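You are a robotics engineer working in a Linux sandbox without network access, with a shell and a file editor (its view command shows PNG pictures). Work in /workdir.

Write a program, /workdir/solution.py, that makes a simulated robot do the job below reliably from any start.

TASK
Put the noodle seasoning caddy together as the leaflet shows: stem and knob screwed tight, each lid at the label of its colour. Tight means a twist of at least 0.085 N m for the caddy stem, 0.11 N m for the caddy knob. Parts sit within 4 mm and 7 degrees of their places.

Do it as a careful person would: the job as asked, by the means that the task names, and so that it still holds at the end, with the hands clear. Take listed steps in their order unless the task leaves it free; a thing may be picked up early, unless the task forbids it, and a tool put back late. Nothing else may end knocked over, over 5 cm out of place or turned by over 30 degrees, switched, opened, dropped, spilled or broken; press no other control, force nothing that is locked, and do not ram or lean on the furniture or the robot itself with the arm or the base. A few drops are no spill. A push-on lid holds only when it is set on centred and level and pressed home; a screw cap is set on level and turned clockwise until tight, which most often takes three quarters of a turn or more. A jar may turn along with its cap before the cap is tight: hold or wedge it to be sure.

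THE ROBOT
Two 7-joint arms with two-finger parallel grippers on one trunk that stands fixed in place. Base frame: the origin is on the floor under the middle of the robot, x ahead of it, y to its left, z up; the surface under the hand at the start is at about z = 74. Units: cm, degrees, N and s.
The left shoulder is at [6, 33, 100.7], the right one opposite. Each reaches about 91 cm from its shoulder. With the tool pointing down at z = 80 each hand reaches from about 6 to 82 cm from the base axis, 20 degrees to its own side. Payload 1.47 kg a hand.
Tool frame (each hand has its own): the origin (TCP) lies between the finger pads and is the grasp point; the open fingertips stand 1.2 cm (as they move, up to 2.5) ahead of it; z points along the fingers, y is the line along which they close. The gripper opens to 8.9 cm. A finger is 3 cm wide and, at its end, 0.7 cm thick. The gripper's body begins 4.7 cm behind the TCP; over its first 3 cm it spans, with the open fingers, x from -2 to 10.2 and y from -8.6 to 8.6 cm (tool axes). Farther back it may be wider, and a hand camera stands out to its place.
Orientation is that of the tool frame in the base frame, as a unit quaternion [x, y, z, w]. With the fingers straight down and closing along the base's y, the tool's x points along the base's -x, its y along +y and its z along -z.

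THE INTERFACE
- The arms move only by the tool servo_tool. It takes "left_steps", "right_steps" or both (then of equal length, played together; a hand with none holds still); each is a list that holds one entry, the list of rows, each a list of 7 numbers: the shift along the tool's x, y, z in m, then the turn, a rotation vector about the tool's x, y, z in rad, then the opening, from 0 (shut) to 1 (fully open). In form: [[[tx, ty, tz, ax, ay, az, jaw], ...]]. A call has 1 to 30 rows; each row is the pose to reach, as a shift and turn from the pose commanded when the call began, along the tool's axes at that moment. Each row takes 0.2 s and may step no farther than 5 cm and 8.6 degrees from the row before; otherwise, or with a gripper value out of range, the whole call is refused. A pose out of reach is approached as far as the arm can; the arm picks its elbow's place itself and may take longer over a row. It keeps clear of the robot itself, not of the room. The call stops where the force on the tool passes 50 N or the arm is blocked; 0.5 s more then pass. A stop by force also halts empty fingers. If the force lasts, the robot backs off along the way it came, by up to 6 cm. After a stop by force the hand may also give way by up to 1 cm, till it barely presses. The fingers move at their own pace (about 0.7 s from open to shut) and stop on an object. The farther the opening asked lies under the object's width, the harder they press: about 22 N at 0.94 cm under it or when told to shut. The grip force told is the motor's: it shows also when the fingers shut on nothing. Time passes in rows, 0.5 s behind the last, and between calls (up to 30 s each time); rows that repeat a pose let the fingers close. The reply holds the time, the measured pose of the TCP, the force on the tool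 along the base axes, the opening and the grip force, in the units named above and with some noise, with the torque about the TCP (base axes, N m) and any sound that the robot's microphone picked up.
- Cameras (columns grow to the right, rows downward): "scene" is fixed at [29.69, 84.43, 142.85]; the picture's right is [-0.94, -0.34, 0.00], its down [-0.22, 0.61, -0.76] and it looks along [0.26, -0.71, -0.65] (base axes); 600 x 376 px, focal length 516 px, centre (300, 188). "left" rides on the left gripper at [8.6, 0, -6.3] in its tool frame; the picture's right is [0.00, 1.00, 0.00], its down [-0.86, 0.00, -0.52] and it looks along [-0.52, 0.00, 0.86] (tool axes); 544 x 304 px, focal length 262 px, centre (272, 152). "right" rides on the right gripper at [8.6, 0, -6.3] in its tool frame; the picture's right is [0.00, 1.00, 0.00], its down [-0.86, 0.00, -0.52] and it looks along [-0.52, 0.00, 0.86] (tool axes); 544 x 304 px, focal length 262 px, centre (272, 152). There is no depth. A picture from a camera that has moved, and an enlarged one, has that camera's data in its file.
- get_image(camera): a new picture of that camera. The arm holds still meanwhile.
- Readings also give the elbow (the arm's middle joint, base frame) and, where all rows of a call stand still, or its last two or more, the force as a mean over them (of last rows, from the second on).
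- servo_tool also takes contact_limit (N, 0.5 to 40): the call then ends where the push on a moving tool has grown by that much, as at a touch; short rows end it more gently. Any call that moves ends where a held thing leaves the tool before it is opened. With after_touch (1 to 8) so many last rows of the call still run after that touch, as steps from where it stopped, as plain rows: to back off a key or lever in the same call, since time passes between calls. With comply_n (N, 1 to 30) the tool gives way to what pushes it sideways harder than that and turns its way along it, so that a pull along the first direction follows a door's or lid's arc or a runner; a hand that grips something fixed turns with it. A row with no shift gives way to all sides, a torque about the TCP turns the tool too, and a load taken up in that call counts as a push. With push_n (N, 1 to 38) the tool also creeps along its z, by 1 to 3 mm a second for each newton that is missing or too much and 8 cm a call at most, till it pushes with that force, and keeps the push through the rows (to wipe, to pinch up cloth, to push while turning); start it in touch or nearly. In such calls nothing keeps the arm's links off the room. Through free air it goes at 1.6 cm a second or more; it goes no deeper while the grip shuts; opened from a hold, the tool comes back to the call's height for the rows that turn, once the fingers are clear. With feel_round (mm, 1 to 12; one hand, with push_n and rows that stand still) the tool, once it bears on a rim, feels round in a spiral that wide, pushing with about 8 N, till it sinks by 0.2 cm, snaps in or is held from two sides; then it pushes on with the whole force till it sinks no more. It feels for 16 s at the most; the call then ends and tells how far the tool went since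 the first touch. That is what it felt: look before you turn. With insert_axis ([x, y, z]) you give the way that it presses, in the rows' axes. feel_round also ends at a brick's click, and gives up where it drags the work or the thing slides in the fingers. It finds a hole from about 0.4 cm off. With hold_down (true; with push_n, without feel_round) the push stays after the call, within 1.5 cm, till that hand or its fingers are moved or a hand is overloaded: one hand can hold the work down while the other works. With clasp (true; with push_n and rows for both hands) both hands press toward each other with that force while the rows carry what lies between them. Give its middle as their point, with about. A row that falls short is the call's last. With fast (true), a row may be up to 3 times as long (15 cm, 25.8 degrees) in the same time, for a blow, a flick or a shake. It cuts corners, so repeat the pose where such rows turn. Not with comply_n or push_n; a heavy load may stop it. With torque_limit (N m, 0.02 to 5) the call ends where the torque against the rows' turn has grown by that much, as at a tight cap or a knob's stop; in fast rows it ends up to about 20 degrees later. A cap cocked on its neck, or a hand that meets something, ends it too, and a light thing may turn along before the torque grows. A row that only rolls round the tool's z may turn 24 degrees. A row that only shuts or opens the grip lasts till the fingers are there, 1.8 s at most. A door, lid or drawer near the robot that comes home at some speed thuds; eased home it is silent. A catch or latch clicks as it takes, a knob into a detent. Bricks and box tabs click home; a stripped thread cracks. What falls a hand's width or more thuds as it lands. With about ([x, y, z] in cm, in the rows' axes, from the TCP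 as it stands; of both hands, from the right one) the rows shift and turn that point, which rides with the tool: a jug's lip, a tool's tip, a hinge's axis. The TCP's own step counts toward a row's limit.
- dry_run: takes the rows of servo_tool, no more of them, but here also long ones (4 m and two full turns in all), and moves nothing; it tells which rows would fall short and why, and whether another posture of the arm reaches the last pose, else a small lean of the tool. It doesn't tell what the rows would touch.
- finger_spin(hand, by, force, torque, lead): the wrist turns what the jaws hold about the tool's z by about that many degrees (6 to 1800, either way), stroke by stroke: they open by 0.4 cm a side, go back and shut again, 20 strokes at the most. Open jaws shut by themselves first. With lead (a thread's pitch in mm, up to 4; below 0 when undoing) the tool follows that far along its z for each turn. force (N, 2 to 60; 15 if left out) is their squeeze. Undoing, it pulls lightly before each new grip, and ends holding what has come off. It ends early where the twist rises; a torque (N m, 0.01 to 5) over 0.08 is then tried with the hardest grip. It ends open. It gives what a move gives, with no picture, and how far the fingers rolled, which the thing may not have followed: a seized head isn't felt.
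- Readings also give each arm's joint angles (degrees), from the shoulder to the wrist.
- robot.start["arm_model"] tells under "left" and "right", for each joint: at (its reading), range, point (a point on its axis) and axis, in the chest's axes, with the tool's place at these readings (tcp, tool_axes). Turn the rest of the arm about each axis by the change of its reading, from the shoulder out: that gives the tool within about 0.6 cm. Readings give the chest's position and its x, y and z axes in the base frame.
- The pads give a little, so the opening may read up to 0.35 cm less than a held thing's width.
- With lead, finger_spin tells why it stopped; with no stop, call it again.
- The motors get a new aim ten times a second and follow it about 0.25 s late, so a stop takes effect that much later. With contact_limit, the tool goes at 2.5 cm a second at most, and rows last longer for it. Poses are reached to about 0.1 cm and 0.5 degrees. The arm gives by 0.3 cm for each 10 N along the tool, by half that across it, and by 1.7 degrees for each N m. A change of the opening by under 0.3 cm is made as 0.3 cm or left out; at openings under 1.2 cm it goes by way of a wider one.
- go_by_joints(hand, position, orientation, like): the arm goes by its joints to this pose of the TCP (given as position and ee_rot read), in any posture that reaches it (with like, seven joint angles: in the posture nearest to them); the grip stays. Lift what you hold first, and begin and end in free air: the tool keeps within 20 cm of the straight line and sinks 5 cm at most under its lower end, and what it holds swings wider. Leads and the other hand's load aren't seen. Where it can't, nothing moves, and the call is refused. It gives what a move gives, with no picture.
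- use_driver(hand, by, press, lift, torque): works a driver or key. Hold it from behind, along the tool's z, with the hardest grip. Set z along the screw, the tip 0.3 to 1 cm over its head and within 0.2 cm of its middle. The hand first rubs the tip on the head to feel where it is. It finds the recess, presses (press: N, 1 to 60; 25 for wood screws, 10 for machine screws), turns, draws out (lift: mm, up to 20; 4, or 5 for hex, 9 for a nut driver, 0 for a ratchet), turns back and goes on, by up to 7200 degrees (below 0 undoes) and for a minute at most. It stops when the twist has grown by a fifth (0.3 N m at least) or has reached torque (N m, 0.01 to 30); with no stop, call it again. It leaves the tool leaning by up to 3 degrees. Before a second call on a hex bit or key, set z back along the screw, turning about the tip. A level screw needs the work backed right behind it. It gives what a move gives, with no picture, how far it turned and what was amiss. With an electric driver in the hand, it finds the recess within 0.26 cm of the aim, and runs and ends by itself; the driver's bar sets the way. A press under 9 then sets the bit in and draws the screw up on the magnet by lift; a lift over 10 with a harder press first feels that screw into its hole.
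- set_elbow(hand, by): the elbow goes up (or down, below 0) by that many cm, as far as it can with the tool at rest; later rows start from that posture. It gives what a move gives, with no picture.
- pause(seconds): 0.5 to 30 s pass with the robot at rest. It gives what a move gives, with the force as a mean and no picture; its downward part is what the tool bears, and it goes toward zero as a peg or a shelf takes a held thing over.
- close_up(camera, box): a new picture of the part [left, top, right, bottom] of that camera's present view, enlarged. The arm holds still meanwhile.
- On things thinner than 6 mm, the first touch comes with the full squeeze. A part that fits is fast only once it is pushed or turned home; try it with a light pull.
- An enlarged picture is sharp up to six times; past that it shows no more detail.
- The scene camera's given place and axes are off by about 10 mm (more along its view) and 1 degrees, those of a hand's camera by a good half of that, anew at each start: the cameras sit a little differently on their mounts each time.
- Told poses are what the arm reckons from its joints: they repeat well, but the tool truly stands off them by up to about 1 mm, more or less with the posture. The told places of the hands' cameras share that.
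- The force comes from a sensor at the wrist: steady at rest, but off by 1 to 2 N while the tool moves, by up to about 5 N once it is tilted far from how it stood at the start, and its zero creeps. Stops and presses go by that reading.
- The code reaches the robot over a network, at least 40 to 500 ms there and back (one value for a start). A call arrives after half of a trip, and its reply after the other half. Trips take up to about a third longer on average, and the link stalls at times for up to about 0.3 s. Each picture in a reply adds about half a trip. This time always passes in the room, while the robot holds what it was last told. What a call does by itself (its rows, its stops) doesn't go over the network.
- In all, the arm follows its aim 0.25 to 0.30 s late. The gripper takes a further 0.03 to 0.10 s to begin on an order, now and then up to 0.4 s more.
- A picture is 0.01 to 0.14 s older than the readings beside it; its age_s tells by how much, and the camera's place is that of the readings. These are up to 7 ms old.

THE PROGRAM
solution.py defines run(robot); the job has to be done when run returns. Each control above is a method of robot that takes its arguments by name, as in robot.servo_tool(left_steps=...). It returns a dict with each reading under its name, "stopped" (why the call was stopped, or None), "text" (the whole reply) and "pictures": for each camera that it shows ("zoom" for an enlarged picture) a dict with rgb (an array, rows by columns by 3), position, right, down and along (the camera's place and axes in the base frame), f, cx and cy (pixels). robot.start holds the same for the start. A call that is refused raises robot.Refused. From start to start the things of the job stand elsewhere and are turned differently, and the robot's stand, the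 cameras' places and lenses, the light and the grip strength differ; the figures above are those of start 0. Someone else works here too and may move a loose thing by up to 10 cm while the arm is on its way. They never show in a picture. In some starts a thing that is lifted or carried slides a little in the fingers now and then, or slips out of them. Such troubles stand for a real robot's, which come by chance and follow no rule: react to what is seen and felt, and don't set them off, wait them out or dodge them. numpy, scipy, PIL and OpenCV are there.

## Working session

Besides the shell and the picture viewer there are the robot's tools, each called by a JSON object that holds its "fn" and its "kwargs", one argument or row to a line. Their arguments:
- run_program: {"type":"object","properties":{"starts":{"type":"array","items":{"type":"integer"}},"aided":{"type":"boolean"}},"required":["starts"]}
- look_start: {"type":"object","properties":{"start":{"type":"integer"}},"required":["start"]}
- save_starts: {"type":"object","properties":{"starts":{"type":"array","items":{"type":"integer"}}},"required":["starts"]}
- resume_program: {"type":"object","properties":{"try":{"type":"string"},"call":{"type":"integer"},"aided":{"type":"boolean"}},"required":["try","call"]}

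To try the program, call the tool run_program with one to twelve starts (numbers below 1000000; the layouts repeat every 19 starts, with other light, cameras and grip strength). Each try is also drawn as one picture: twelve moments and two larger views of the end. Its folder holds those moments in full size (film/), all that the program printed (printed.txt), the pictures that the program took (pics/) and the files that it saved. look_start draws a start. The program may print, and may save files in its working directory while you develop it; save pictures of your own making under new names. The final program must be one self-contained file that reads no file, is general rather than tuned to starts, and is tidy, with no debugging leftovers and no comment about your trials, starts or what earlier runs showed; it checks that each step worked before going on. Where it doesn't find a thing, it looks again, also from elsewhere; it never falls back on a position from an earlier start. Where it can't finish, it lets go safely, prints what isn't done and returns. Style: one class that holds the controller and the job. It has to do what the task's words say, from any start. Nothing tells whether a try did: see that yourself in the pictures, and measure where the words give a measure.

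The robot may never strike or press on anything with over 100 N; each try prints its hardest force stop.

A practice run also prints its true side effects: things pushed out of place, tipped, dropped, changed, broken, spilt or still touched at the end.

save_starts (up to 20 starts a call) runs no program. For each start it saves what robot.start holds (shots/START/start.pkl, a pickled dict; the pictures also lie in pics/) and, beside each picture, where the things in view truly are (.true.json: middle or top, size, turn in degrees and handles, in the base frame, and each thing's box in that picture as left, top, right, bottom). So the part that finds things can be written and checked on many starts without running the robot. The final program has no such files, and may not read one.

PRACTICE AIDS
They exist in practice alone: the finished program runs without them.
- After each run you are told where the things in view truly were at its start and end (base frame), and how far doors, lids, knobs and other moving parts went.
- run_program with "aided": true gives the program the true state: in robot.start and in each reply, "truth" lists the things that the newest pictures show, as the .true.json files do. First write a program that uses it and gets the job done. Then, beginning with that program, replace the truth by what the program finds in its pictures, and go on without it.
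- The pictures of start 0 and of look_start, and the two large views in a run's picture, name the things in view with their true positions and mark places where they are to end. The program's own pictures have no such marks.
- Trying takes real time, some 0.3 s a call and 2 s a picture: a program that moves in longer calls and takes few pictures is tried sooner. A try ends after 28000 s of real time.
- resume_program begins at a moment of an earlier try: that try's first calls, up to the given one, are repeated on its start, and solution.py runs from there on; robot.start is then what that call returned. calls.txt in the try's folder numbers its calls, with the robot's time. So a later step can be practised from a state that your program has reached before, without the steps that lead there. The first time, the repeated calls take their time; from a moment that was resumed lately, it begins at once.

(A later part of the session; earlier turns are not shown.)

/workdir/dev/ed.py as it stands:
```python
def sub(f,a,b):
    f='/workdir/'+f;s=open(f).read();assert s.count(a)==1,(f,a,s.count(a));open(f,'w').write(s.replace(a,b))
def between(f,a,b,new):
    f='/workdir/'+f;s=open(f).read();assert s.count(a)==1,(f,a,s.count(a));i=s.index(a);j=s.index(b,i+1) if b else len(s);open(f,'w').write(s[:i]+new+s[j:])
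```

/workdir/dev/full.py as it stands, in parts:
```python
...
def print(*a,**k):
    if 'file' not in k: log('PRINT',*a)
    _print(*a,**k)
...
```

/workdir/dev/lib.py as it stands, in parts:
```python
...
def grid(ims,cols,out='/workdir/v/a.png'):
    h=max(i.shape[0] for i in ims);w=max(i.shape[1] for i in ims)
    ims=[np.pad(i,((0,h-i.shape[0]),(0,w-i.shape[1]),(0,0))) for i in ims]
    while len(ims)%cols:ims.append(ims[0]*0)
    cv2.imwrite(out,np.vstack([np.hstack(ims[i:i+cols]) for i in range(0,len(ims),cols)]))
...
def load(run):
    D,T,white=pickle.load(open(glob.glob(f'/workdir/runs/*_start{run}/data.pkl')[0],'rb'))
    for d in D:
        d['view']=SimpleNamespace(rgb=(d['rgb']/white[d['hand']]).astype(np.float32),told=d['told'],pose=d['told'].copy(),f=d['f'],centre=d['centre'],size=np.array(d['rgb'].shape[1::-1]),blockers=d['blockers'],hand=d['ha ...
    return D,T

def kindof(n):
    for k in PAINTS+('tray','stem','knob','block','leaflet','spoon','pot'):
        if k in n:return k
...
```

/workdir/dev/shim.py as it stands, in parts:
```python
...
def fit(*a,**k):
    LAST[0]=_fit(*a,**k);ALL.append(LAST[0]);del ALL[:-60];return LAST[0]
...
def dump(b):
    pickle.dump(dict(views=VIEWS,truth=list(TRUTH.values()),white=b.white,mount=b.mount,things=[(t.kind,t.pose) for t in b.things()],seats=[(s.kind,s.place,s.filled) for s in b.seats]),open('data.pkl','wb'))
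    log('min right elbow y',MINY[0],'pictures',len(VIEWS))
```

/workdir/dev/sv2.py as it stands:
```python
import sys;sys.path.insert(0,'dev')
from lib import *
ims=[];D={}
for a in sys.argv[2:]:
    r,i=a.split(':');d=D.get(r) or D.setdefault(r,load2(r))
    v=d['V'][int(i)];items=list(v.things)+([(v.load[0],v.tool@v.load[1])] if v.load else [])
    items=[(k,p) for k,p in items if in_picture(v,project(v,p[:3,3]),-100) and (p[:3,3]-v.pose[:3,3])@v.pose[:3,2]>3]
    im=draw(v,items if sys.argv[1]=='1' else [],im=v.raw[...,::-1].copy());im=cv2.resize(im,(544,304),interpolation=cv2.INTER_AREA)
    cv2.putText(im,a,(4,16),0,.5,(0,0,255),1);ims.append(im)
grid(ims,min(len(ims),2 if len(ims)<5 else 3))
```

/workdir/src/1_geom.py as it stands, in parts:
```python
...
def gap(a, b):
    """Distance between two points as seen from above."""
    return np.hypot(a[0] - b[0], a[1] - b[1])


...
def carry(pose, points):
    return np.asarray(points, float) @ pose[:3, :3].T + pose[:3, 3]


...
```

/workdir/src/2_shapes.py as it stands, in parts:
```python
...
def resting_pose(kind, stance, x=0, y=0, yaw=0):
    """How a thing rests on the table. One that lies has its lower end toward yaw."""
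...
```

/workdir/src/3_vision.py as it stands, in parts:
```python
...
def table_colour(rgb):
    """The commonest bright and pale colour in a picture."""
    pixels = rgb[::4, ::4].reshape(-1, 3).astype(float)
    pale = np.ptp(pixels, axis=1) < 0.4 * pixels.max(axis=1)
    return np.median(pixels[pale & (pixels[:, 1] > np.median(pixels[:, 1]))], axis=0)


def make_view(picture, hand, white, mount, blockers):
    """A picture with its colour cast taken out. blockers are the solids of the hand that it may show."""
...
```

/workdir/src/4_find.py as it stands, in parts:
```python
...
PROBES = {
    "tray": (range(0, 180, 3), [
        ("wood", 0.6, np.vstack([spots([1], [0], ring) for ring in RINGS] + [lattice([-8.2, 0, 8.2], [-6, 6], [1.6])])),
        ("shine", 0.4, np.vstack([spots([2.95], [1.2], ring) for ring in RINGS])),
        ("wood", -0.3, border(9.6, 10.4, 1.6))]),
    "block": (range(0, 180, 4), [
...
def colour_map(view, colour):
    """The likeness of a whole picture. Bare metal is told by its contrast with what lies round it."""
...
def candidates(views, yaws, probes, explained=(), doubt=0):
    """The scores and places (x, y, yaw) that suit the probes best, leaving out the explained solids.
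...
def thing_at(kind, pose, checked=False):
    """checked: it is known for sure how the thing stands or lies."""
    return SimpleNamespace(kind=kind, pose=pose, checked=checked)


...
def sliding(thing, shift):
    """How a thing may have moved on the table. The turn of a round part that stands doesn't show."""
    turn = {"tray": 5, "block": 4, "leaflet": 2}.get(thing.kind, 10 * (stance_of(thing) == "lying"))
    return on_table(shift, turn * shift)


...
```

{"fn": "run_program", "kwargs": {
  "starts": [1,6,8,10,15,17,5,9],
  "aided": true
}}

```text
start 1: the program ran to its end; ended at 1532 s after 598 calls; force stops 0; side effects: none; picture: runs/016_start1/film.png
truly, at the start (base frame, cm): caddy tray middle [57.3, 26.2, 75.5], turned -92.0 degrees; seasoning pot middle [56.6, 43.8, 77.4], turned -10.0 degrees; red pot lid middle [58.6, 0.5, 74.8], turned 142.0 degrees; stopper spoon middle [78.6, -2.9, 74.9], turned 20.0 degrees; seasoning pot middle [41.5, 28.3, 77.4], turned -124.0 degrees; yellow pot lid middle [41.1, 13.5, 74.8], turned -37.0 degrees; stopper spoon middle [66.4, 4.9, 74.9], turned 95.0 degrees; seasoning pot middle [47.3, 47.4, 77.4], turned 83.0 degrees; blue pot lid middle [44.7, 4.8, 74.8], turned -89.0 degrees; stopper spoon middle [77.8, -8.7, 74.9], turned 40.0 degrees; seasoning pot middle [65.0, 57.3, 77.4], turned 112.0 degrees; green pot lid middle [56.8, 8.9, 74.8], turned -93.0 degrees; stopper spoon middle [67.7, -21.0, 74.9], turned -175.0 degrees; caddy stem middle [66.1, 13.1, 80.3], turned -103.0 degrees; caddy knob middle [72.5, 38.8, 75.7], turned -85.0 degrees; spoon block middle [69.5, -5.5, 77.9], turned -90.0 degrees
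truly, at the end (base frame, cm): caddy tray middle [57.1, 26.1, 75.5], turned -98.0 degrees; seasoning pot middle [61.9, 29.8, 79.0], turned 12.0 degrees; red pot lid middle [53.4, 30.9, 82.5], turned -145.0 degrees; stopper spoon middle [52.4, 22.5, 80.8], turned -156.0 degrees; seasoning pot middle [53.4, 30.9, 79.0], turned -12.0 degrees; yellow pot lid middle [52.4, 22.5, 82.5], turned 26.0 degrees; stopper spoon middle [53.5, 31.0, 80.8], turned 7.0 degrees; seasoning pot middle [60.9, 21.3, 79.0], turned 35.0 degrees; blue pot lid middle [61.9, 29.7, 82.5], turned -16.0 degrees; stopper spoon middle [62.0, 29.7, 80.8], turned -49.0 degrees; seasoning pot middle [52.4, 22.5, 79.0], turned 14.0 degrees; green pot lid middle [60.9, 21.2, 82.5], turned -91.0 degrees; stopper spoon middle [60.9, 21.2, 80.8], turned -157.0 degrees; caddy stem middle [57.1, 26.1, 81.9], turned 12.0 degrees; caddy knob middle [57.1, 26.1, 88.9], turned 5.0 degrees
Setback: the spoon has left the fingers
The caddy is put together.

start 6: the program ran to its end; ended at 1688 s after 752 calls; force stops 0; side effects: none; picture: runs/016_start6/film.png
truly, at the start (base frame, cm): caddy tray middle [57.2, 8.3, 75.5], turned -89.0 degrees; seasoning pot middle [62.3, 29.4, 77.4], turned 156.0 degrees; red pot lid middle [58.9, -21.4, 74.8], turned -99.0 degrees; stopper spoon middle [73.0, 10.8, 74.9], turned -16.0 degrees; seasoning pot middle [58.5, 48.5, 77.4], turned 54.0 degrees; yellow pot lid middle [42.1, -5.4, 74.8], turned 76.0 degrees; stopper spoon middle [77.9, -24.4, 74.9], turned 131.0 degrees; seasoning pot middle [71.2, 27.0, 77.4], turned 0.0 degrees; blue pot lid middle [44.3, -17.0, 74.8], turned 44.0 degrees; stopper spoon middle [68.6, -32.9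, 74.9], turned 64.0 degrees; seasoning pot middle [45.5, 24.1, 77.4], turned -22.0 degrees; green pot lid middle [60.6, -7.8, 74.8], turned -113.0 degrees; stopper spoon middle [65.3, -13.8, 74.9], turned -2.0 degrees; caddy stem middle [69.6, -4.3, 80.3], turned -93.0 degrees; caddy knob middle [71.9, 37.0, 75.7], turned -140.0 degrees; leaflet middle [93.6, 11.5, 87.3], turned -82.0 degrees
truly, at the end (base frame, cm): caddy tray middle [56.9, 8.4, 75.5], turned -95.0 degrees; seasoning pot middle [61.7, 12.3, 79.0], turned 171.0 degrees; red pot lid middle [53.1, 13.1, 82.5], turned 16.0 degrees; stopper spoon middle [61.0, 3.7, 80.8], turned -145.0 degrees; seasoning pot middle [53.1, 13.1, 79.0], turned -103.0 degrees; yellow pot lid middle [52.4, 4.5, 82.5], turned -9.0 degrees; stopper spoon middle [61.8, 12.4, 80.8], turned -48.0 degrees; seasoning pot middle [52.4, 4.5, 79.0], turned 123.0 degrees; blue pot lid middle [61.8, 12.3, 82.5], turned 119.0 degrees; stopper spoon middle [52.5, 4.5, 80.8], turned 171.0 degrees; seasoning pot middle [60.9, 3.7, 79.0], turned 134.0 degrees; green pot lid middle [61.0, 3.6, 82.5], turned -158.0 degrees; stopper spoon middle [53.1, 13.1, 80.8], turned -14.0 degrees; caddy stem middle [56.9, 8.4, 81.9], turned 35.0 degrees; caddy knob middle [56.9, 8.4, 88.9], turned -110.0 degrees
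Setback: the pot has left the fingers
Setback: the pot has left the fingers
Setback: the pot has left the fingers
Setback: the spoon isn't where it was
The caddy is put together.

start 8: the program ran to its end; ended at 2228 s after 1207 calls; force stops 0; side effects: none; picture: runs/016_start8/film.png
truly, at the start (base frame, cm): caddy tray middle [52.2, 18.5, 75.5], turned 81.0 degrees; seasoning pot middle [45.8, 59.7, 77.4], turned 32.0 degrees; red pot lid middle [49.1, -16.5, 74.8], turned -69.0 degrees; stopper spoon middle [29.1, 11.3, 75.2], turned -146.0 degrees; seasoning pot middle [47.7, 39.9, 77.4], turned -113.0 degrees; yellow pot lid middle [33.1, 5.3, 74.8], turned -123.0 degrees; stopper spoon middle [65.8, -5.7, 74.9], turned -173.0 degrees; seasoning pot middle [63.6, 49.7, 77.4], turned 86.0 degrees; blue pot lid middle [46.9, -7.3, 74.8], turned -114.0 degrees; stopper spoon middle [59.3, 9.1, 75.9], turned 158.0 degrees; seasoning pot middle [38.0, 36.0, 77.4], turned -91.0 degrees; green pot lid middle [50.0, 2.6, 74.8], turned -108.0 degrees; stopper spoon middle [49.4, -22.9, 74.9], turned 89.0 degrees; caddy stem middle [68.7, 12.2, 80.3], turned -54.0 degrees; caddy knob middle [62.9, 32.9, 75.7], turned 171.0 degrees; spoon block middle [59.5, -10.5, 77.9], turned -90.0 degrees
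truly, at the end (base frame, cm): caddy tray middle [52.1, 18.7, 75.5], turned 73.0 degrees; seasoning pot middle [54.9, 13.3, 79.0], turned -34.0 degrees; red pot lid middle [49.1, -16.5, 74.8], turned -69.0 degrees; stopper spoon middle [29.1, 11.3, 75.2], turned -146.0 degrees; seasoning pot middle [47.7, 39.9, 77.4], turned -113.0 degrees; yellow pot lid middle [33.1, 5.3, 74.8], turned -123.0 degrees; stopper spoon middle [65.8, -5.7, 74.9], turned -173.0 degrees; seasoning pot middle [63.6, 49.7, 77.4], turned 86.0 degrees; seasoning pot middle [38.0, 36.0, 77.4], turned -91.0 degrees; green pot lid middle [50.0, 2.6, 74.8], turned -108.0 degrees; stopper spoon middle [49.4, -22.9, 74.9], turned 89.0 degrees; caddy stem middle [52.1, 18.7, 81.9], turned 25.0 degrees; caddy knob middle [52.1, 18.7, 88.9], turned -106.0 degrees
Setback: no pot is to be seen
Setback: no pot is to be seen
Setback: no pot is to be seen
Setback: no pot is to be seen
Setback: no pot is to be seen
Setback: no pot is to be seen
Setback: no pot is to be seen
Setback: no pot is to be seen
Setback: no pot is to be seen
Setback: no pot is to be seen
Setback: no pot is to be seen
Setback: no pot is to be seen
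Setback: no pot is to be seen
Setback: no pot is to be seen
Setback: no pot is to be seen
Setback: no pot is to be seen
Not done: pot, pot, pot, red lid, blue lid, yellow lid, green lid, spoon, spoon, spoon, spoon

start 10: the program ran to its end; ended at 2947 s after 1303 calls; force stops 0; side effects: none; picture: runs/016_start10/film.png
truly, at the start (base frame, cm): caddy tray middle [45.1, 25.2, 75.5], turned -89.0 degrees; seasoning pot middle [31.1, 48.7, 77.4], turned -11.0 degrees; red pot lid middle [41.8, -2.8, 74.8], turned -155.0 degrees; stopper spoon middle [25.9, 11.8, 74.9], turned 166.0 degrees; seasoning pot middle [55.6, 50.3, 77.4], turned 129.0 degrees; yellow pot lid middle [32.3, -0.6, 74.8], turned -51.0 degrees; stopper spoon middle [60.1, -10.5, 74.9], turned -5.0 degrees; seasoning pot middle [40.1, 42.8, 77.4], turned 24.0 degrees; blue pot lid middle [37.5, -11.9, 74.8], turned 53.0 degrees; stopper spoon middle [46.1, -15.5, 74.9], turned 154.0 degrees; seasoning pot middle [28.1, 28.1, 77.4], turned 28.0 degrees; green pot lid middle [43.5, 7.2, 74.8], turned 59.0 degrees; stopper spoon middle [24.1, -3.7, 74.9], turned 137.0 degrees; caddy stem middle [56.6, 8.4, 80.3], turned -92.0 degrees; caddy knob middle [55.3, 42.1, 75.7], turned 158.0 degrees; spoon block middle [52.4, -12.1, 77.9], turned -99.0 degrees
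truly, at the end (base frame, cm): caddy tray middle [45.7, 24.9, 75.5], turned -94.0 degrees; seasoning pot middle [50.4, 28.9, 79.0], turned -5.0 degrees; red pot lid middle [41.8, 29.4, 82.5], turned -69.0 degrees; stopper spoon middle [50.4, 28.9, 80.8], turned -112.0 degrees; seasoning pot middle [41.8, 29.5, 79.0], turned -125.0 degrees; yellow pot lid middle [41.2, 20.9, 82.5], turned -165.0 degrees; stopper spoon middle [41.2, 20.9, 80.8], turned -158.0 degrees; seasoning pot middle [41.1, 20.9, 79.0], turned -127.0 degrees; blue pot lid middle [50.4, 28.9, 82.5], turned 129.0 degrees; stopper spoon middle [46.4, -15.7, 74.9], turned 157.0 degrees; seasoning pot middle [49.7, 20.3, 79.0], turned 14.0 degrees; green pot lid middle [49.8, 20.4, 82.5], turned -35.0 degrees; stopper spoon middle [49.7, 20.3, 80.8], turned -127.0 degrees; caddy stem middle [45.7, 24.9, 81.9], turned 33.0 degrees; caddy knob middle [45.7, 24.9, 88.9], turned -171.0 degrees
Setback: the pot isn't where it was
Setback: the spoon isn't where it seemed to be
Setback: the spoon isn't where it seemed to be
Setback: the spoon isn't where it seemed to be
Setback: the spoon isn't where it seemed to be
Setback: the spoon isn't where it seemed to be
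Setback: the spoon isn't where it seemed to be
Setback: the spoon isn't where it seemed to be
Setback: the spoon isn't where it seemed to be
Setback: the spoon isn't where it seemed to be
Setback: the spoon isn't where it seemed to be
Setback: the spoon isn't where it seemed to be
Setback: the spoon isn't where it seemed to be
Setback: the spoon isn't where it seemed to be
Setback: the spoon isn't where it seemed to be
Setback: the spoon isn't where it seemed to be
Not done: spoon

start 15: the program ran to its end; ended at 1475 s after 592 calls; force stops 0; side effects: none; picture: runs/016_start15/film.png
truly, at the start (base frame, cm): caddy tray middle [59.2, 14.8, 75.5], turned -109.0 degrees; seasoning pot middle [44.0, 34.3, 77.4], turned 160.0 degrees; red pot lid middle [53.0, -15.6, 74.8], turned -14.0 degrees; stopper spoon middle [69.3, -21.6, 75.2], turned 47.0 degrees; seasoning pot middle [43.2, 47.7, 77.4], turned -25.0 degrees; yellow pot lid middle [35.5, -1.2, 74.8], turned 122.0 degrees; stopper spoon middle [42.0, -5.9, 74.9], turned 131.0 degrees; seasoning pot middle [38.6, 16.9, 77.4], turned -40.0 degrees; blue pot lid middle [37.8, -18.2, 74.8], turned 132.0 degrees; stopper spoon middle [43.4, 6.9, 74.9], turned -127.0 degrees; seasoning pot middle [53.4, 39.1, 77.4], turned 74.0 degrees; green pot lid middle [51.2, -2.3, 74.8], turned -171.0 degrees; stopper spoon middle [50.6, -7.8, 75.6], turned -9.0 degrees; caddy stem middle [70.8, -0.8, 80.3], turned -119.0 degrees; caddy knob middle [63.5, 33.1, 75.7], turned -176.0 degrees; spoon block middle [62.6, -15.8, 77.9], turned -90.0 degrees
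truly, at the end (base frame, cm): caddy tray middle [59.3, 14.7, 75.5], turned -112.0 degrees; seasoning pot middle [57.0, 20.3, 79.0], turned -91.0 degrees; red pot lid middle [57.1, 20.3, 82.5], turned -36.0 degrees; stopper spoon middle [53.8, 12.4, 80.8], turned 54.0 degrees; seasoning pot middle [65.0, 17.1, 79.0], turned -16.0 degrees; yellow pot lid middle [53.8, 12.4, 82.5], turned 20.0 degrees; stopper spoon middle [57.1, 20.2, 80.8], turned -30.0 degrees; seasoning pot middle [53.8, 12.4, 79.0], turned -163.0 degrees; blue pot lid middle [65.1, 17.0, 82.5], turned -170.0 degrees; seasoning pot middle [61.8, 9.1, 79.0], turned -9.0 degrees; green pot lid middle [61.7, 9.0, 82.5], turned 138.0 degrees; stopper spoon middle [65.1, 17.0, 80.8], turned -14.0 degrees; caddy stem middle [59.3, 14.7, 81.9], turned 9.0 degrees; caddy knob middle [59.3, 14.7, 88.9], turned -83.0 degrees
Setback: the spoon has left the fingers
The caddy is put together.

start 17: the program ran to its end; ended at 1895 s after 869 calls; force stops 0; side effects: none; picture: runs/016_start17/film.png
truly, at the start (base frame, cm): caddy tray middle [58.1, 27.9, 75.5], turned -92.0 degrees; seasoning pot middle [76.7, 34.0, 77.4], turned 2.0 degrees; red pot lid middle [55.6, -2.1, 74.8], turned -14.0 degrees; seasoning pot middle [42.2, 59.8, 77.4], turned 90.0 degrees; yellow pot lid middle [47.7, 9.6, 74.8], turned -58.0 degrees; stopper spoon middle [71.4, 23.3, 74.9], turned -149.0 degrees; seasoning pot middle [63.3, 62.5, 77.4], turned 172.0 degrees; blue pot lid middle [51.8, -16.8, 74.8], turned 167.0 degrees; stopper spoon middle [78.3, -2.6, 74.9], turned 64.0 degrees; seasoning pot middle [74.3, 44.0, 77.4], turned 66.0 degrees; green pot lid middle [62.4, 8.9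, 74.8], turned -82.0 degrees; stopper spoon middle [73.4, 18.5, 74.9], turned -61.0 degrees; caddy stem middle [70.0, 10.7, 80.3], turned -112.0 degrees; caddy knob middle [66.4, 43.7, 75.7], turned 96.0 degrees; spoon block middle [69.5, -5.5, 77.9], turned -90.0 degrees
truly, at the end (base frame, cm): caddy tray middle [57.7, 27.6, 75.5], turned -95.0 degrees; seasoning pot middle [53.8, 32.3, 79.0], turned 23.0 degrees; red pot lid middle [53.9, 32.2, 82.5], turned 30.0 degrees; stopper spoon middle [79.0, -7.0, 74.9], turned -86.0 degrees; seasoning pot middle [61.6, 22.9, 79.0], turned 26.0 degrees; yellow pot lid middle [53.1, 23.7, 82.5], turned -163.0 degrees; stopper spoon middle [62.5, 31.5, 80.8], turned -52.0 degrees; seasoning pot middle [62.4, 31.6, 79.0], turned -113.0 degrees; blue pot lid middle [62.5, 31.5, 82.5], turned -118.0 degrees; stopper spoon middle [78.3, -2.8, 74.9], turned 64.0 degrees; seasoning pot middle [53.1, 23.7, 79.0], turned -169.0 degrees; green pot lid middle [61.7, 22.9, 82.5], turned -117.0 degrees; stopper spoon middle [61.7, 23.0, 80.8], turned -155.0 degrees; caddy stem middle [57.7, 27.6, 81.9], turned 2.0 degrees; caddy knob middle [57.7, 27.6, 88.9], turned 172.0 degrees
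Setback: no pot is to be seen
Setback: the pot isn't where it seemed to be
Setback: the pot isn't where it seemed to be
Setback: the pot isn't where it seemed to be
Setback: the spoon isn't where it seemed to be
Setback: no grip reaches the spoon
Setback: no grip reaches the spoon
Setback: no grip reaches the spoon
Setback: no grip reaches the spoon
Setback: no grip reaches the spoon
Setback: no grip reaches the spoon
Setback: no grip reaches the spoon
Setback: no grip reaches the spoon
Setback: no grip reaches the spoon
Setback: no grip reaches the spoon
Setback: no grip reaches the spoon
Not done: spoon, spoon

start 5: the program ran to its end; ended at 1449 s after 638 calls; force stops 0; side effects: none; picture: runs/016_start5/film.png
truly, at the start (base frame, cm): caddy tray middle [35.6, 26.9, 75.5], turned -75.0 degrees; seasoning pot middle [38.2, 47.1, 77.4], turned 55.0 degrees; red pot lid middle [40.0, -2.3, 74.8], turned -103.0 degrees; stopper spoon middle [61.2, 3.2, 74.9], turned 176.0 degrees; seasoning pot middle [45.1, 59.7, 77.4], turned -153.0 degrees; yellow pot lid middle [27.2, 5.5, 74.8], turned 108.0 degrees; stopper spoon middle [51.8, 17.6, 74.9], turned -67.0 degrees; seasoning pot middle [67.4, 51.6, 77.4], turned -164.0 degrees; blue pot lid middle [34.0, -12.1, 74.8], turned -172.0 degrees; stopper spoon middle [59.7, -20.4, 74.9], turned 154.0 degrees; seasoning pot middle [53.0, 25.2, 77.4], turned -179.0 degrees; green pot lid middle [45.8, 6.9, 74.8], turned -101.0 degrees; stopper spoon middle [49.8, -21.1, 74.9], turned 150.0 degrees; caddy stem middle [59.6, 19.7, 80.3], turned -102.0 degrees; caddy knob middle [54.0, 41.5, 75.7], turned -162.0 degrees; spoon block middle [54.5, -5.5, 77.9], turned -90.0 degrees
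truly, at the end (base frame, cm): caddy tray middle [35.3, 27.2, 75.5], turned -80.0 degrees; seasoning pot middle [29.1, 41.9, 76.7], turned 120.0 degrees; red pot lid middle [40.0, -2.3, 74.8], turned -103.0 degrees; stopper spoon middle [61.2, 3.2, 74.9], turned 176.0 degrees; seasoning pot middle [40.3, 23.7, 79.0], turned 158.0 degrees; yellow pot lid middle [27.2, 5.5, 74.8], turned 108.0 degrees; stopper spoon middle [51.8, 17.6, 74.9], turned -67.0 degrees; seasoning pot middle [31.8, 22.2, 79.0], turned -14.0 degrees; blue pot lid middle [34.0, -12.1, 74.8], turned -172.0 degrees; stopper spoon middle [59.7, -20.4, 74.9], turned 154.0 degrees; seasoning pot middle [38.8, 32.2, 79.0], turned -97.0 degrees; green pot lid middle [45.8, 6.9, 74.8], turned -101.0 degrees; stopper spoon middle [49.8, -21.1, 74.9], turned 150.0 degrees; caddy stem middle [35.3, 27.2, 81.9], turned -1.0 degrees; caddy knob middle [35.3, 27.2, 88.9], turned -84.0 degrees
Setback: the pot has left the fingers
Setback: the right hand fell short
Setback: the right hand fell short
Setback: the right hand fell short
Setback: the right hand fell short
Setback: the right hand fell short
Setback: the right hand fell short
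Setback: the right hand fell short
Setback: the right hand fell short
Setback: the right hand fell short
Setback: the right hand fell short
Setback: the right hand fell short
Setback: the right hand fell short
Setback: the right hand fell short
Setback: the right hand fell short
Setback: the right hand fell short
Not done: pot, green lid, yellow lid, blue lid, red lid, spoon, spoon, spoon, spoon

start 9: the program ran to its end; ended at 1782 s after 1057 calls; force stops 0; side effects: none; picture: runs/016_start9/film.png
truly, at the start (base frame, cm): caddy tray middle [52.9, 17.1, 75.5], turned 63.0 degrees; seasoning pot middle [52.9, 42.3, 77.4], turned 59.0 degrees; red pot lid middle [50.9, -12.5, 74.8], turned -85.0 degrees; stopper spoon middle [44.6, -24.0, 74.9], turned 141.0 degrees; seasoning pot middle [38.4, 54.7, 77.4], turned -6.0 degrees; yellow pot lid middle [31.6, 1.4, 74.8], turned 48.0 degrees; stopper spoon middle [53.5, -21.7, 74.9], turned -177.0 degrees; seasoning pot middle [32.2, 19.2, 77.4], turned 115.0 degrees; blue pot lid middle [35.5, -18.9, 74.8], turned 166.0 degrees; stopper spoon middle [40.6, -7.6, 74.9], turned -49.0 degrees; seasoning pot middle [38.5, 36.6, 77.4], turned 123.0 degrees; green pot lid middle [49.6, -1.6, 74.8], turned -95.0 degrees; stopper spoon middle [66.3, -9.0, 74.9], turned -8.0 degrees; caddy stem middle [58.0, -4.4, 80.3], turned -125.0 degrees; caddy knob middle [57.9, 33.8, 75.7], turned 64.0 degrees; spoon block middle [61.9, -19.3, 77.9], turned -82.0 degrees
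truly, at the end (base frame, cm): caddy tray middle [52.9, 17.1, 75.5], turned 63.0 degrees; seasoning pot middle [52.9, 42.3, 77.4], turned 59.0 degrees; red pot lid middle [50.9, -12.5, 74.8], turned -85.0 degrees; stopper spoon middle [44.6, -24.0, 74.9], turned 141.0 degrees; seasoning pot middle [38.4, 54.7, 77.4], turned -6.0 degrees; yellow pot lid middle [31.6, 1.4, 74.8], turned 48.0 degrees; stopper spoon middle [53.5, -21.7, 74.9], turned -177.0 degrees; blue pot lid middle [35.5, -18.9, 74.8], turned 166.0 degrees; stopper spoon middle [40.6, -7.6, 74.9], turned -49.0 degrees; seasoning pot middle [38.5, 36.6, 77.4], turned 123.0 degrees; green pot lid middle [49.6, -1.6, 74.8], turned -95.0 degrees; stopper spoon middle [66.3, -9.0, 74.9], turned -8.0 degrees; caddy stem middle [58.0, -4.4, 80.3], turned -125.0 degrees; caddy knob middle [57.9, 33.8, 75.7], turned 64.0 degrees
Setback: the tray isn't to be seen
Setback: the tray isn't to be seen
Setback: the tray isn't to be seen
Setback: the tray isn't to be seen
Setback: the tray isn't to be seen
Setback: the tray isn't to be seen
Setback: the tray isn't to be seen
Setback: the tray isn't to be seen
Setback: the tray isn't to be seen
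Setback: the tray isn't to be seen
Setback: the tray isn't to be seen
Setback: the tray isn't to be seen
Setback: the tray isn't to be seen
Setback: the tray isn't to be seen
Setback: the tray isn't to be seen
Setback: the tray isn't to be seen
Not done: stem, knob, pot, pot, pot, pot, red lid, yellow lid, green lid, blue lid, spoon, spoon, spoon, spoon
```

```bash
cd /workdir && grep -h DROP runs/016*/log.txt | cut -c1-130; python3 dev/sv2.py 0 016_start9:0 016_start9:4 016_start9:7 016_start8:3 016_start8:4 016_start8:7 016_start17:4 016_start17:6 016_start17:7
```

```text
[1077] DROP spoon after 2.3s from [68.71  5.13 75.25] at [68.74  5.03 80.02] open 0.0 stopped in row 7 (left hand): the held thing
[1319] DROP spoon after 2.5s from [ 48.14 -12.23  75.24] at [ 48.22 -12.22  81.08] open 0.36 stopped in row 8 (left hand): the hel
[587] DROP pot after 3.1s from [38.36 47.26 74.  ] at [38.33 47.27 83.06] open 0.68 stopped in row 12 (left hand): the held thing 
[617] DROP pot after 4.2s from [58.7  48.64 74.  ] at [58.7  48.68 88.28] open 2.56 stopped in row 18 (left hand): the held thing 
[721] DROP pot after 3.3s from [71.19 26.91 74.  ] at [71.18 26.86 84.11] open 0.0 stopped in row 13 (left hand): the held thing l
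[910] DROP pot after 9.5s from [73.99 51.53 76.7 ] at [67.74 39.09 79.29] open 0.0 stopped in row 10 (left hand): the held thing l
```

View /workdir/v/a.png

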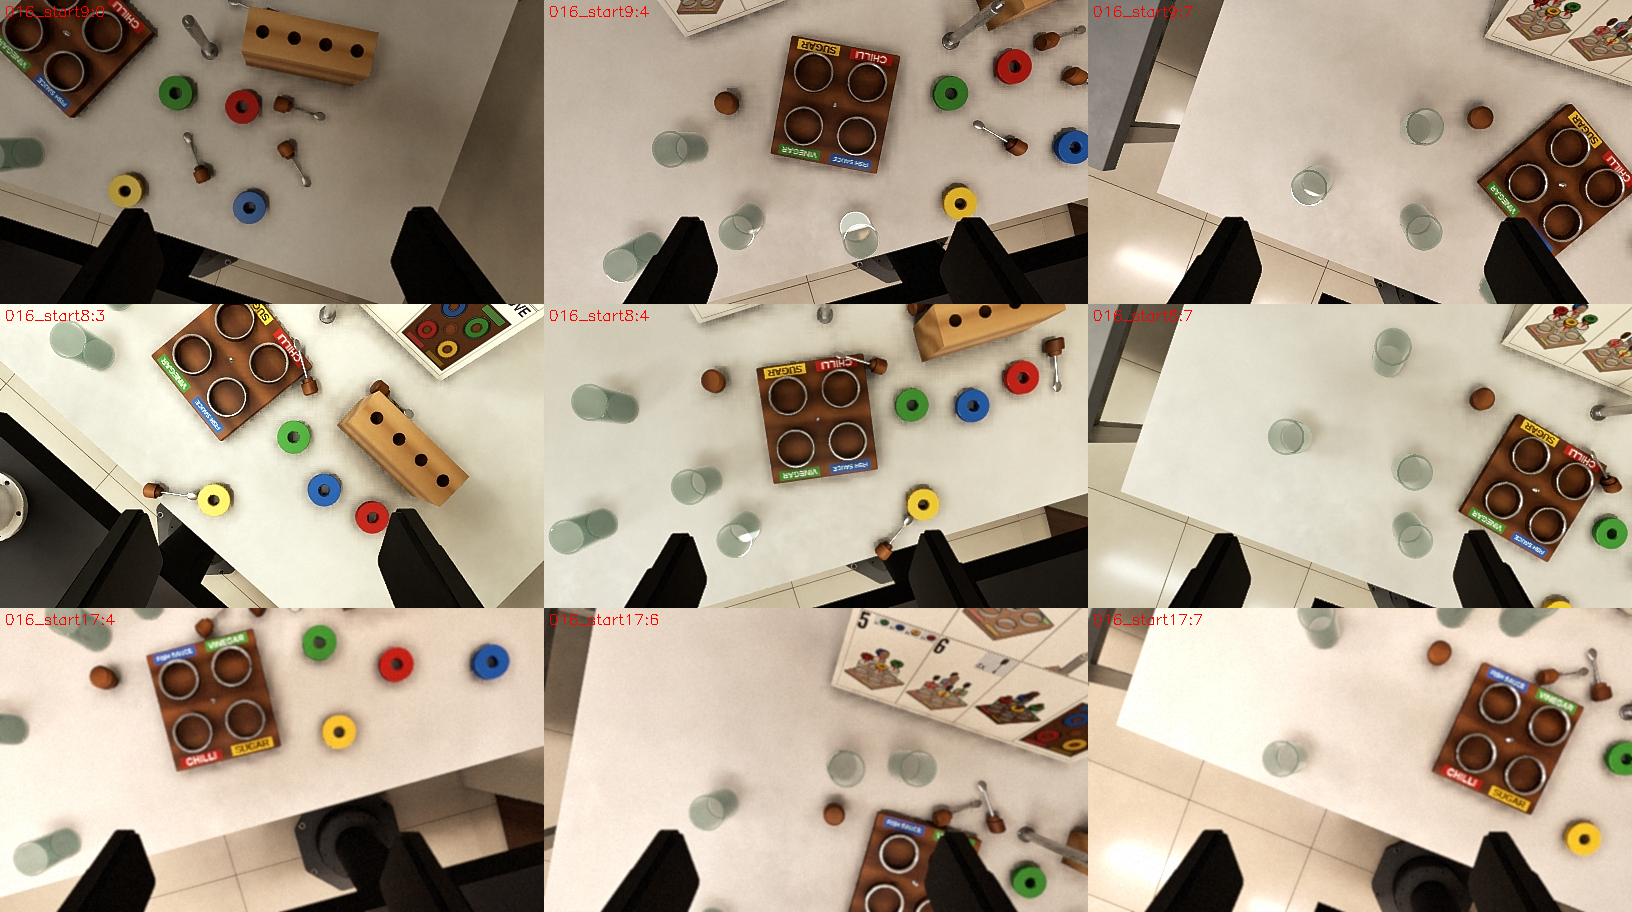

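```bash
cd /workdir && cat > dev/sets.py <<'E'
import sys,time,os,re;sys.path.insert(0,'dev')
from lib import *
def build():
    os.makedirs('dev/sets',exist_ok=True)
    mounts=pickle.load(open('dev/mounts.pkl','rb'))
    for s in (1,3,5,6,12,16,17):
        f=f'dev/sets/old{s}.pkl'
        if os.path.exists(f):continue
        D,T=load(s);white=pickle.load(open(glob.glob(f'/workdir/runs/*_start{s}/data.pkl')[0],'rb'))[2] if 0 else None
    for r in sorted(glob.glob('runs/01[5-9]_*/data.pkl')+glob.glob('runs/0[2-9]*/data.pkl')):
        n=r.split('/')[1];f=f'dev/sets/{n}.pkl'
        if os.path.exists(f):continue
        d=pickle.load(open(r,'rb'));V=d['views'][:8]
        if not d['truth']:continue
        T={}
        if V[0].get('truth') is not None:
            for v in V:
                for t in v['truth']:T[t['name'],tuple(t['centre'])]=t
        pickle.dump(dict(views=V,truth=list(T.values()) or d['truth'],white=d['white'],mount=d['mount']),open(f,'wb'))
def sets(names,mounted=True):
    for f in sorted(glob.glob('dev/sets/*.pkl')):
        n=f[9:-4]
        if names and not any(n.endswith(a) or n.startswith(a+'_') for a in names):continue
        d=pickle.load(open(f,'rb'));V=[]
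        for v in d['views']:
            pic=dict(rgb=v['rgb'],position=v['told'][:3,3],right=v['told'][:3,0],down=v['told'][:3,1],along=v['told'][:3,2],f=v['f'],cx=v['centre'][0]+.5,cy=v['centre'][1]+.5)
            V.append(make_view(pic,v['hand'],d['white'][v['hand']],d['mount'][v['hand']] if mounted else np.eye(4),v['blockers']));V[-1].raw=v['rgb']
        yield n,V,d['truth'],d
def tmid(kind,pose):return carry(pose,{'spoon':(0,0,-2.45),'leaflet':(9.65,0,13.3),'tray':(0,0,1.5),'block':(0,0,3.9),'stem':(0,0,6.25),'knob':(0,0,1.7),'pot':(0,0,3.4)}.get(kind,(0,0,.8)))
def terr(kind,pose,T):return min([gap(tmid(kind,pose),t['centre']) for t in T if kindof(t['name'])==kind]+[99])
if __name__=='__main__':build()
E
python3 dev/sets.py; cat > dev/t21.py <<'E'
import sys;sys.path.insert(0,'dev')
from sets import *
for n,V,T,d in sets(sys.argv[2:]):
    out=[]
    for kind in sys.argv[1].split(','):
        for sc,pl in candidates(V,*PROBES[kind]):
            g=thing_at(kind,resting_pose(kind,'standing',*pl));r=fit(V,kind,g.pose,sliding(g,.4));out.append(f'{kind[0]} {sc:.2f}/{r.support:.2f} e{terr(kind,r.pose,T):.1f}')
            if kind=='tray':break
    print(n,d['white']['left'].round(),[table_colour(v.raw).round().astype(int).tolist() for v in V[4:7:2]],' | '.join(out))
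E
python3 dev/t21.py tray,pot
```

```text
Traceback (most recent call last):
  File "/workdir/dev/sets.py", line 31, in <module>
    if __name__=='__main__':build()
                            ~~~~~^^
  File "/workdir/dev/sets.py", line 9, in build
    D,T=load(s);white=pickle.load(open(glob.glob(f'/workdir/runs/*_start{s}/data.pkl')[0],'rb'))[2] if 0 else None
        ~~~~^^^
  File "/workdir/dev/lib.py", line 18, in load
    D,T,white=pickle.load(open(glob.glob(f'/workdir/runs/*_start{run}/data.pkl')[0],'rb'))
    ^^^^^^^^^
ValueError: too many values to unpack (expected 3)
```

```bash
cd /workdir && python3 - <<'E'
import sys;sys.path.insert(0,'dev')
from ed import *
between('dev/sets.py',"    mounts=pickle.load","    for r in sorted","")
E
python3 dev/sets.py; python3 dev/t21.py tray,pot
```

```text
015_start0 [178. 173. 163.] [[191, 184, 174], [197, 191, 178]] t 0.69/0.73 e0.1 | p 0.61/0.81 e0.1 | p 0.57/0.79 e0.1 | p 0.57/0.72 e0.0 | p 0.53/0.81 e0.1
015_start12 [146. 143. 137.] [[165, 163, 156], [173, 170, 164]] t 0.72/0.82 e0.1 | p 0.74/0.80 e0.1 | p 0.71/0.80 e0.1 | p 0.71/0.84 e0.2 | p 0.65/0.70 e0.2
015_start2 [190. 181. 167.] [[188, 180, 168], [189, 180, 164]] t 0.71/0.84 e0.1 | p 0.59/0.84 e0.0 | p 0.54/0.86 e0.1 | p 0.54/0.87 e0.1 | p 0.47/0.85 e0.1
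015_start3 [195. 186. 180.] [[189, 181, 176], [182, 174, 167]] t 0.71/0.71 e0.1 | p 0.50/0.79 e0.3 | p 0.44/0.72 e0.1 | p 0.41/0.67 e0.5 | p 0.38/0.29 e1.3
015_start4 [176. 164. 149.] [[177, 165, 149], [165, 154, 138]] t 0.79/0.74 e0.2 | p 0.38/0.63 e0.1 | p 0.38/0.56 e0.0 | p 0.37/0.61 e0.0 | p 0.32/0.58 e0.1
015_start7 [187. 176. 161.] [[191, 179, 165], [184, 172, 154]] t 0.71/0.73 e0.1 | p 0.57/0.67 e0.4 | p 0.52/0.67 e0.3 | p 0.48/0.61 e0.4 | p 0.43/0.65 e0.4
016_start1 [168. 155. 143.] [[188, 174, 161], [176, 162, 149]] t 0.72/0.74 e0.3 | p 0.76/0.87 e0.3 | p 0.74/0.74 e0.3 | p 0.69/0.80 e0.3 | p 0.65/0.86 e0.4
016_start10 [149. 143. 128.] [[136, 131, 117], [139, 133, 117]] t 0.66/0.62 e0.1 | p 0.65/0.65 e0.4 | p 0.58/0.86 e0.2 | p 0.54/0.62 e0.1 | p 0.49/0.42 e1.0
016_start15 [209. 196. 182.] [[225, 211, 199], [201, 189, 174]] t 0.69/0.71 e0.0 | p 0.56/0.71 e0.2 | p 0.55/0.66 e0.3 | p 0.53/0.72 e0.1 | p 0.53/0.84 e0.1
016_start17 [214. 197. 180.] [[242, 222, 204], [232, 214, 197]] t 0.78/0.82 e0.1 | p 0.53/0.12 e28.9 | p 0.46/0.26 e6.6 | p 0.45/0.14 e27.1 | p 0.45/0.14 e16.6
016_start5 [184. 170. 156.] [[188, 174, 160], [193, 180, 165]] t 0.61/0.62 e0.1 | p 0.67/0.68 e0.3 | p 0.64/0.76 e0.2 | p 0.59/0.85 e0.2 | p 0.53/0.84 e0.3
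016_start6 [186. 175. 162.] [[182, 173, 162], [174, 165, 153]] t 0.76/0.75 e0.1 | p 0.57/0.73 e0.2 | p 0.51/0.69 e0.2 | p 0.51/0.64 e0.2 | p 0.51/0.72 e0.3
016_start8 [202. 195. 177.] [[220, 214, 196], [209, 203, 184]] t 0.65/0.67 e0.1 | p 0.33/0.45 e0.8 | p 0.33/0.80 e0.1 | p 0.27/0.78 e0.2 | p 0.26/0.25 e5.1
016_start9 [203. 187. 168.] [[197, 182, 165], [190, 174, 155]] t 0.50/0.07 e36.9 | p 0.52/0.47 e0.9 | p 0.47/0.31 e0.6 | p 0.42/0.44 e1.0 | p 0.42/0.51 e0.5
```

```bash
cd /workdir && cat > dev/t22.py <<'E'
import sys;sys.path.insert(0,'dev')
from sets import *
ims=[]
for a in sys.argv[1:]:
    n,c,*I=a.split(':')
    for _,V,T,d in sets([n]):
        print(n,d['white'],[table_colour(v.raw).round().astype(int).tolist() for v in V])
        for i in I:
            v=V[int(i)];m=np.repeat((colour_map(v,c)*255).astype(np.uint8)[...,None],3,2)
            ims.append(cv2.resize(np.hstack([(np.clip(v.rgb*.75,0,1)[...,::-1]*255).astype(np.uint8),m]),None,fx=.7,fy=.7,interpolation=cv2.INTER_AREA))
grid(ims,2)
E
python3 dev/t22.py 016_start9:wood:0:3 016_start17:glass:2:3:6:7 016_start8:glass:3:7
```

```text
016_start9 {'left': array([203., 187., 168.]), 'right': array([145., 132., 113.])} [[145, 132, 113], [131, 118, 100], [138, 127, 110], [135, 124, 108], [197, 182, 165], [191, 175, 155], [190, 174, 155], [214, 198, 180]]
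016_start17 {'left': array([214., 197., 180.]), 'right': array([209., 186., 164.])} [[211, 186, 163], [205, 182, 160], [220, 196, 175], [221, 195, 169], [242, 222, 204], [201, 184, 165], [232, 214, 197], [250, 231, 213]]
016_start8 {'left': array([202., 195., 177.]), 'right': array([221., 217., 197.])} [[221, 216, 195], [200, 194, 173], [232, 229, 209], [241, 238, 219], [220, 214, 196], [192, 185, 165], [209, 203, 184], [224, 219, 201]]
```

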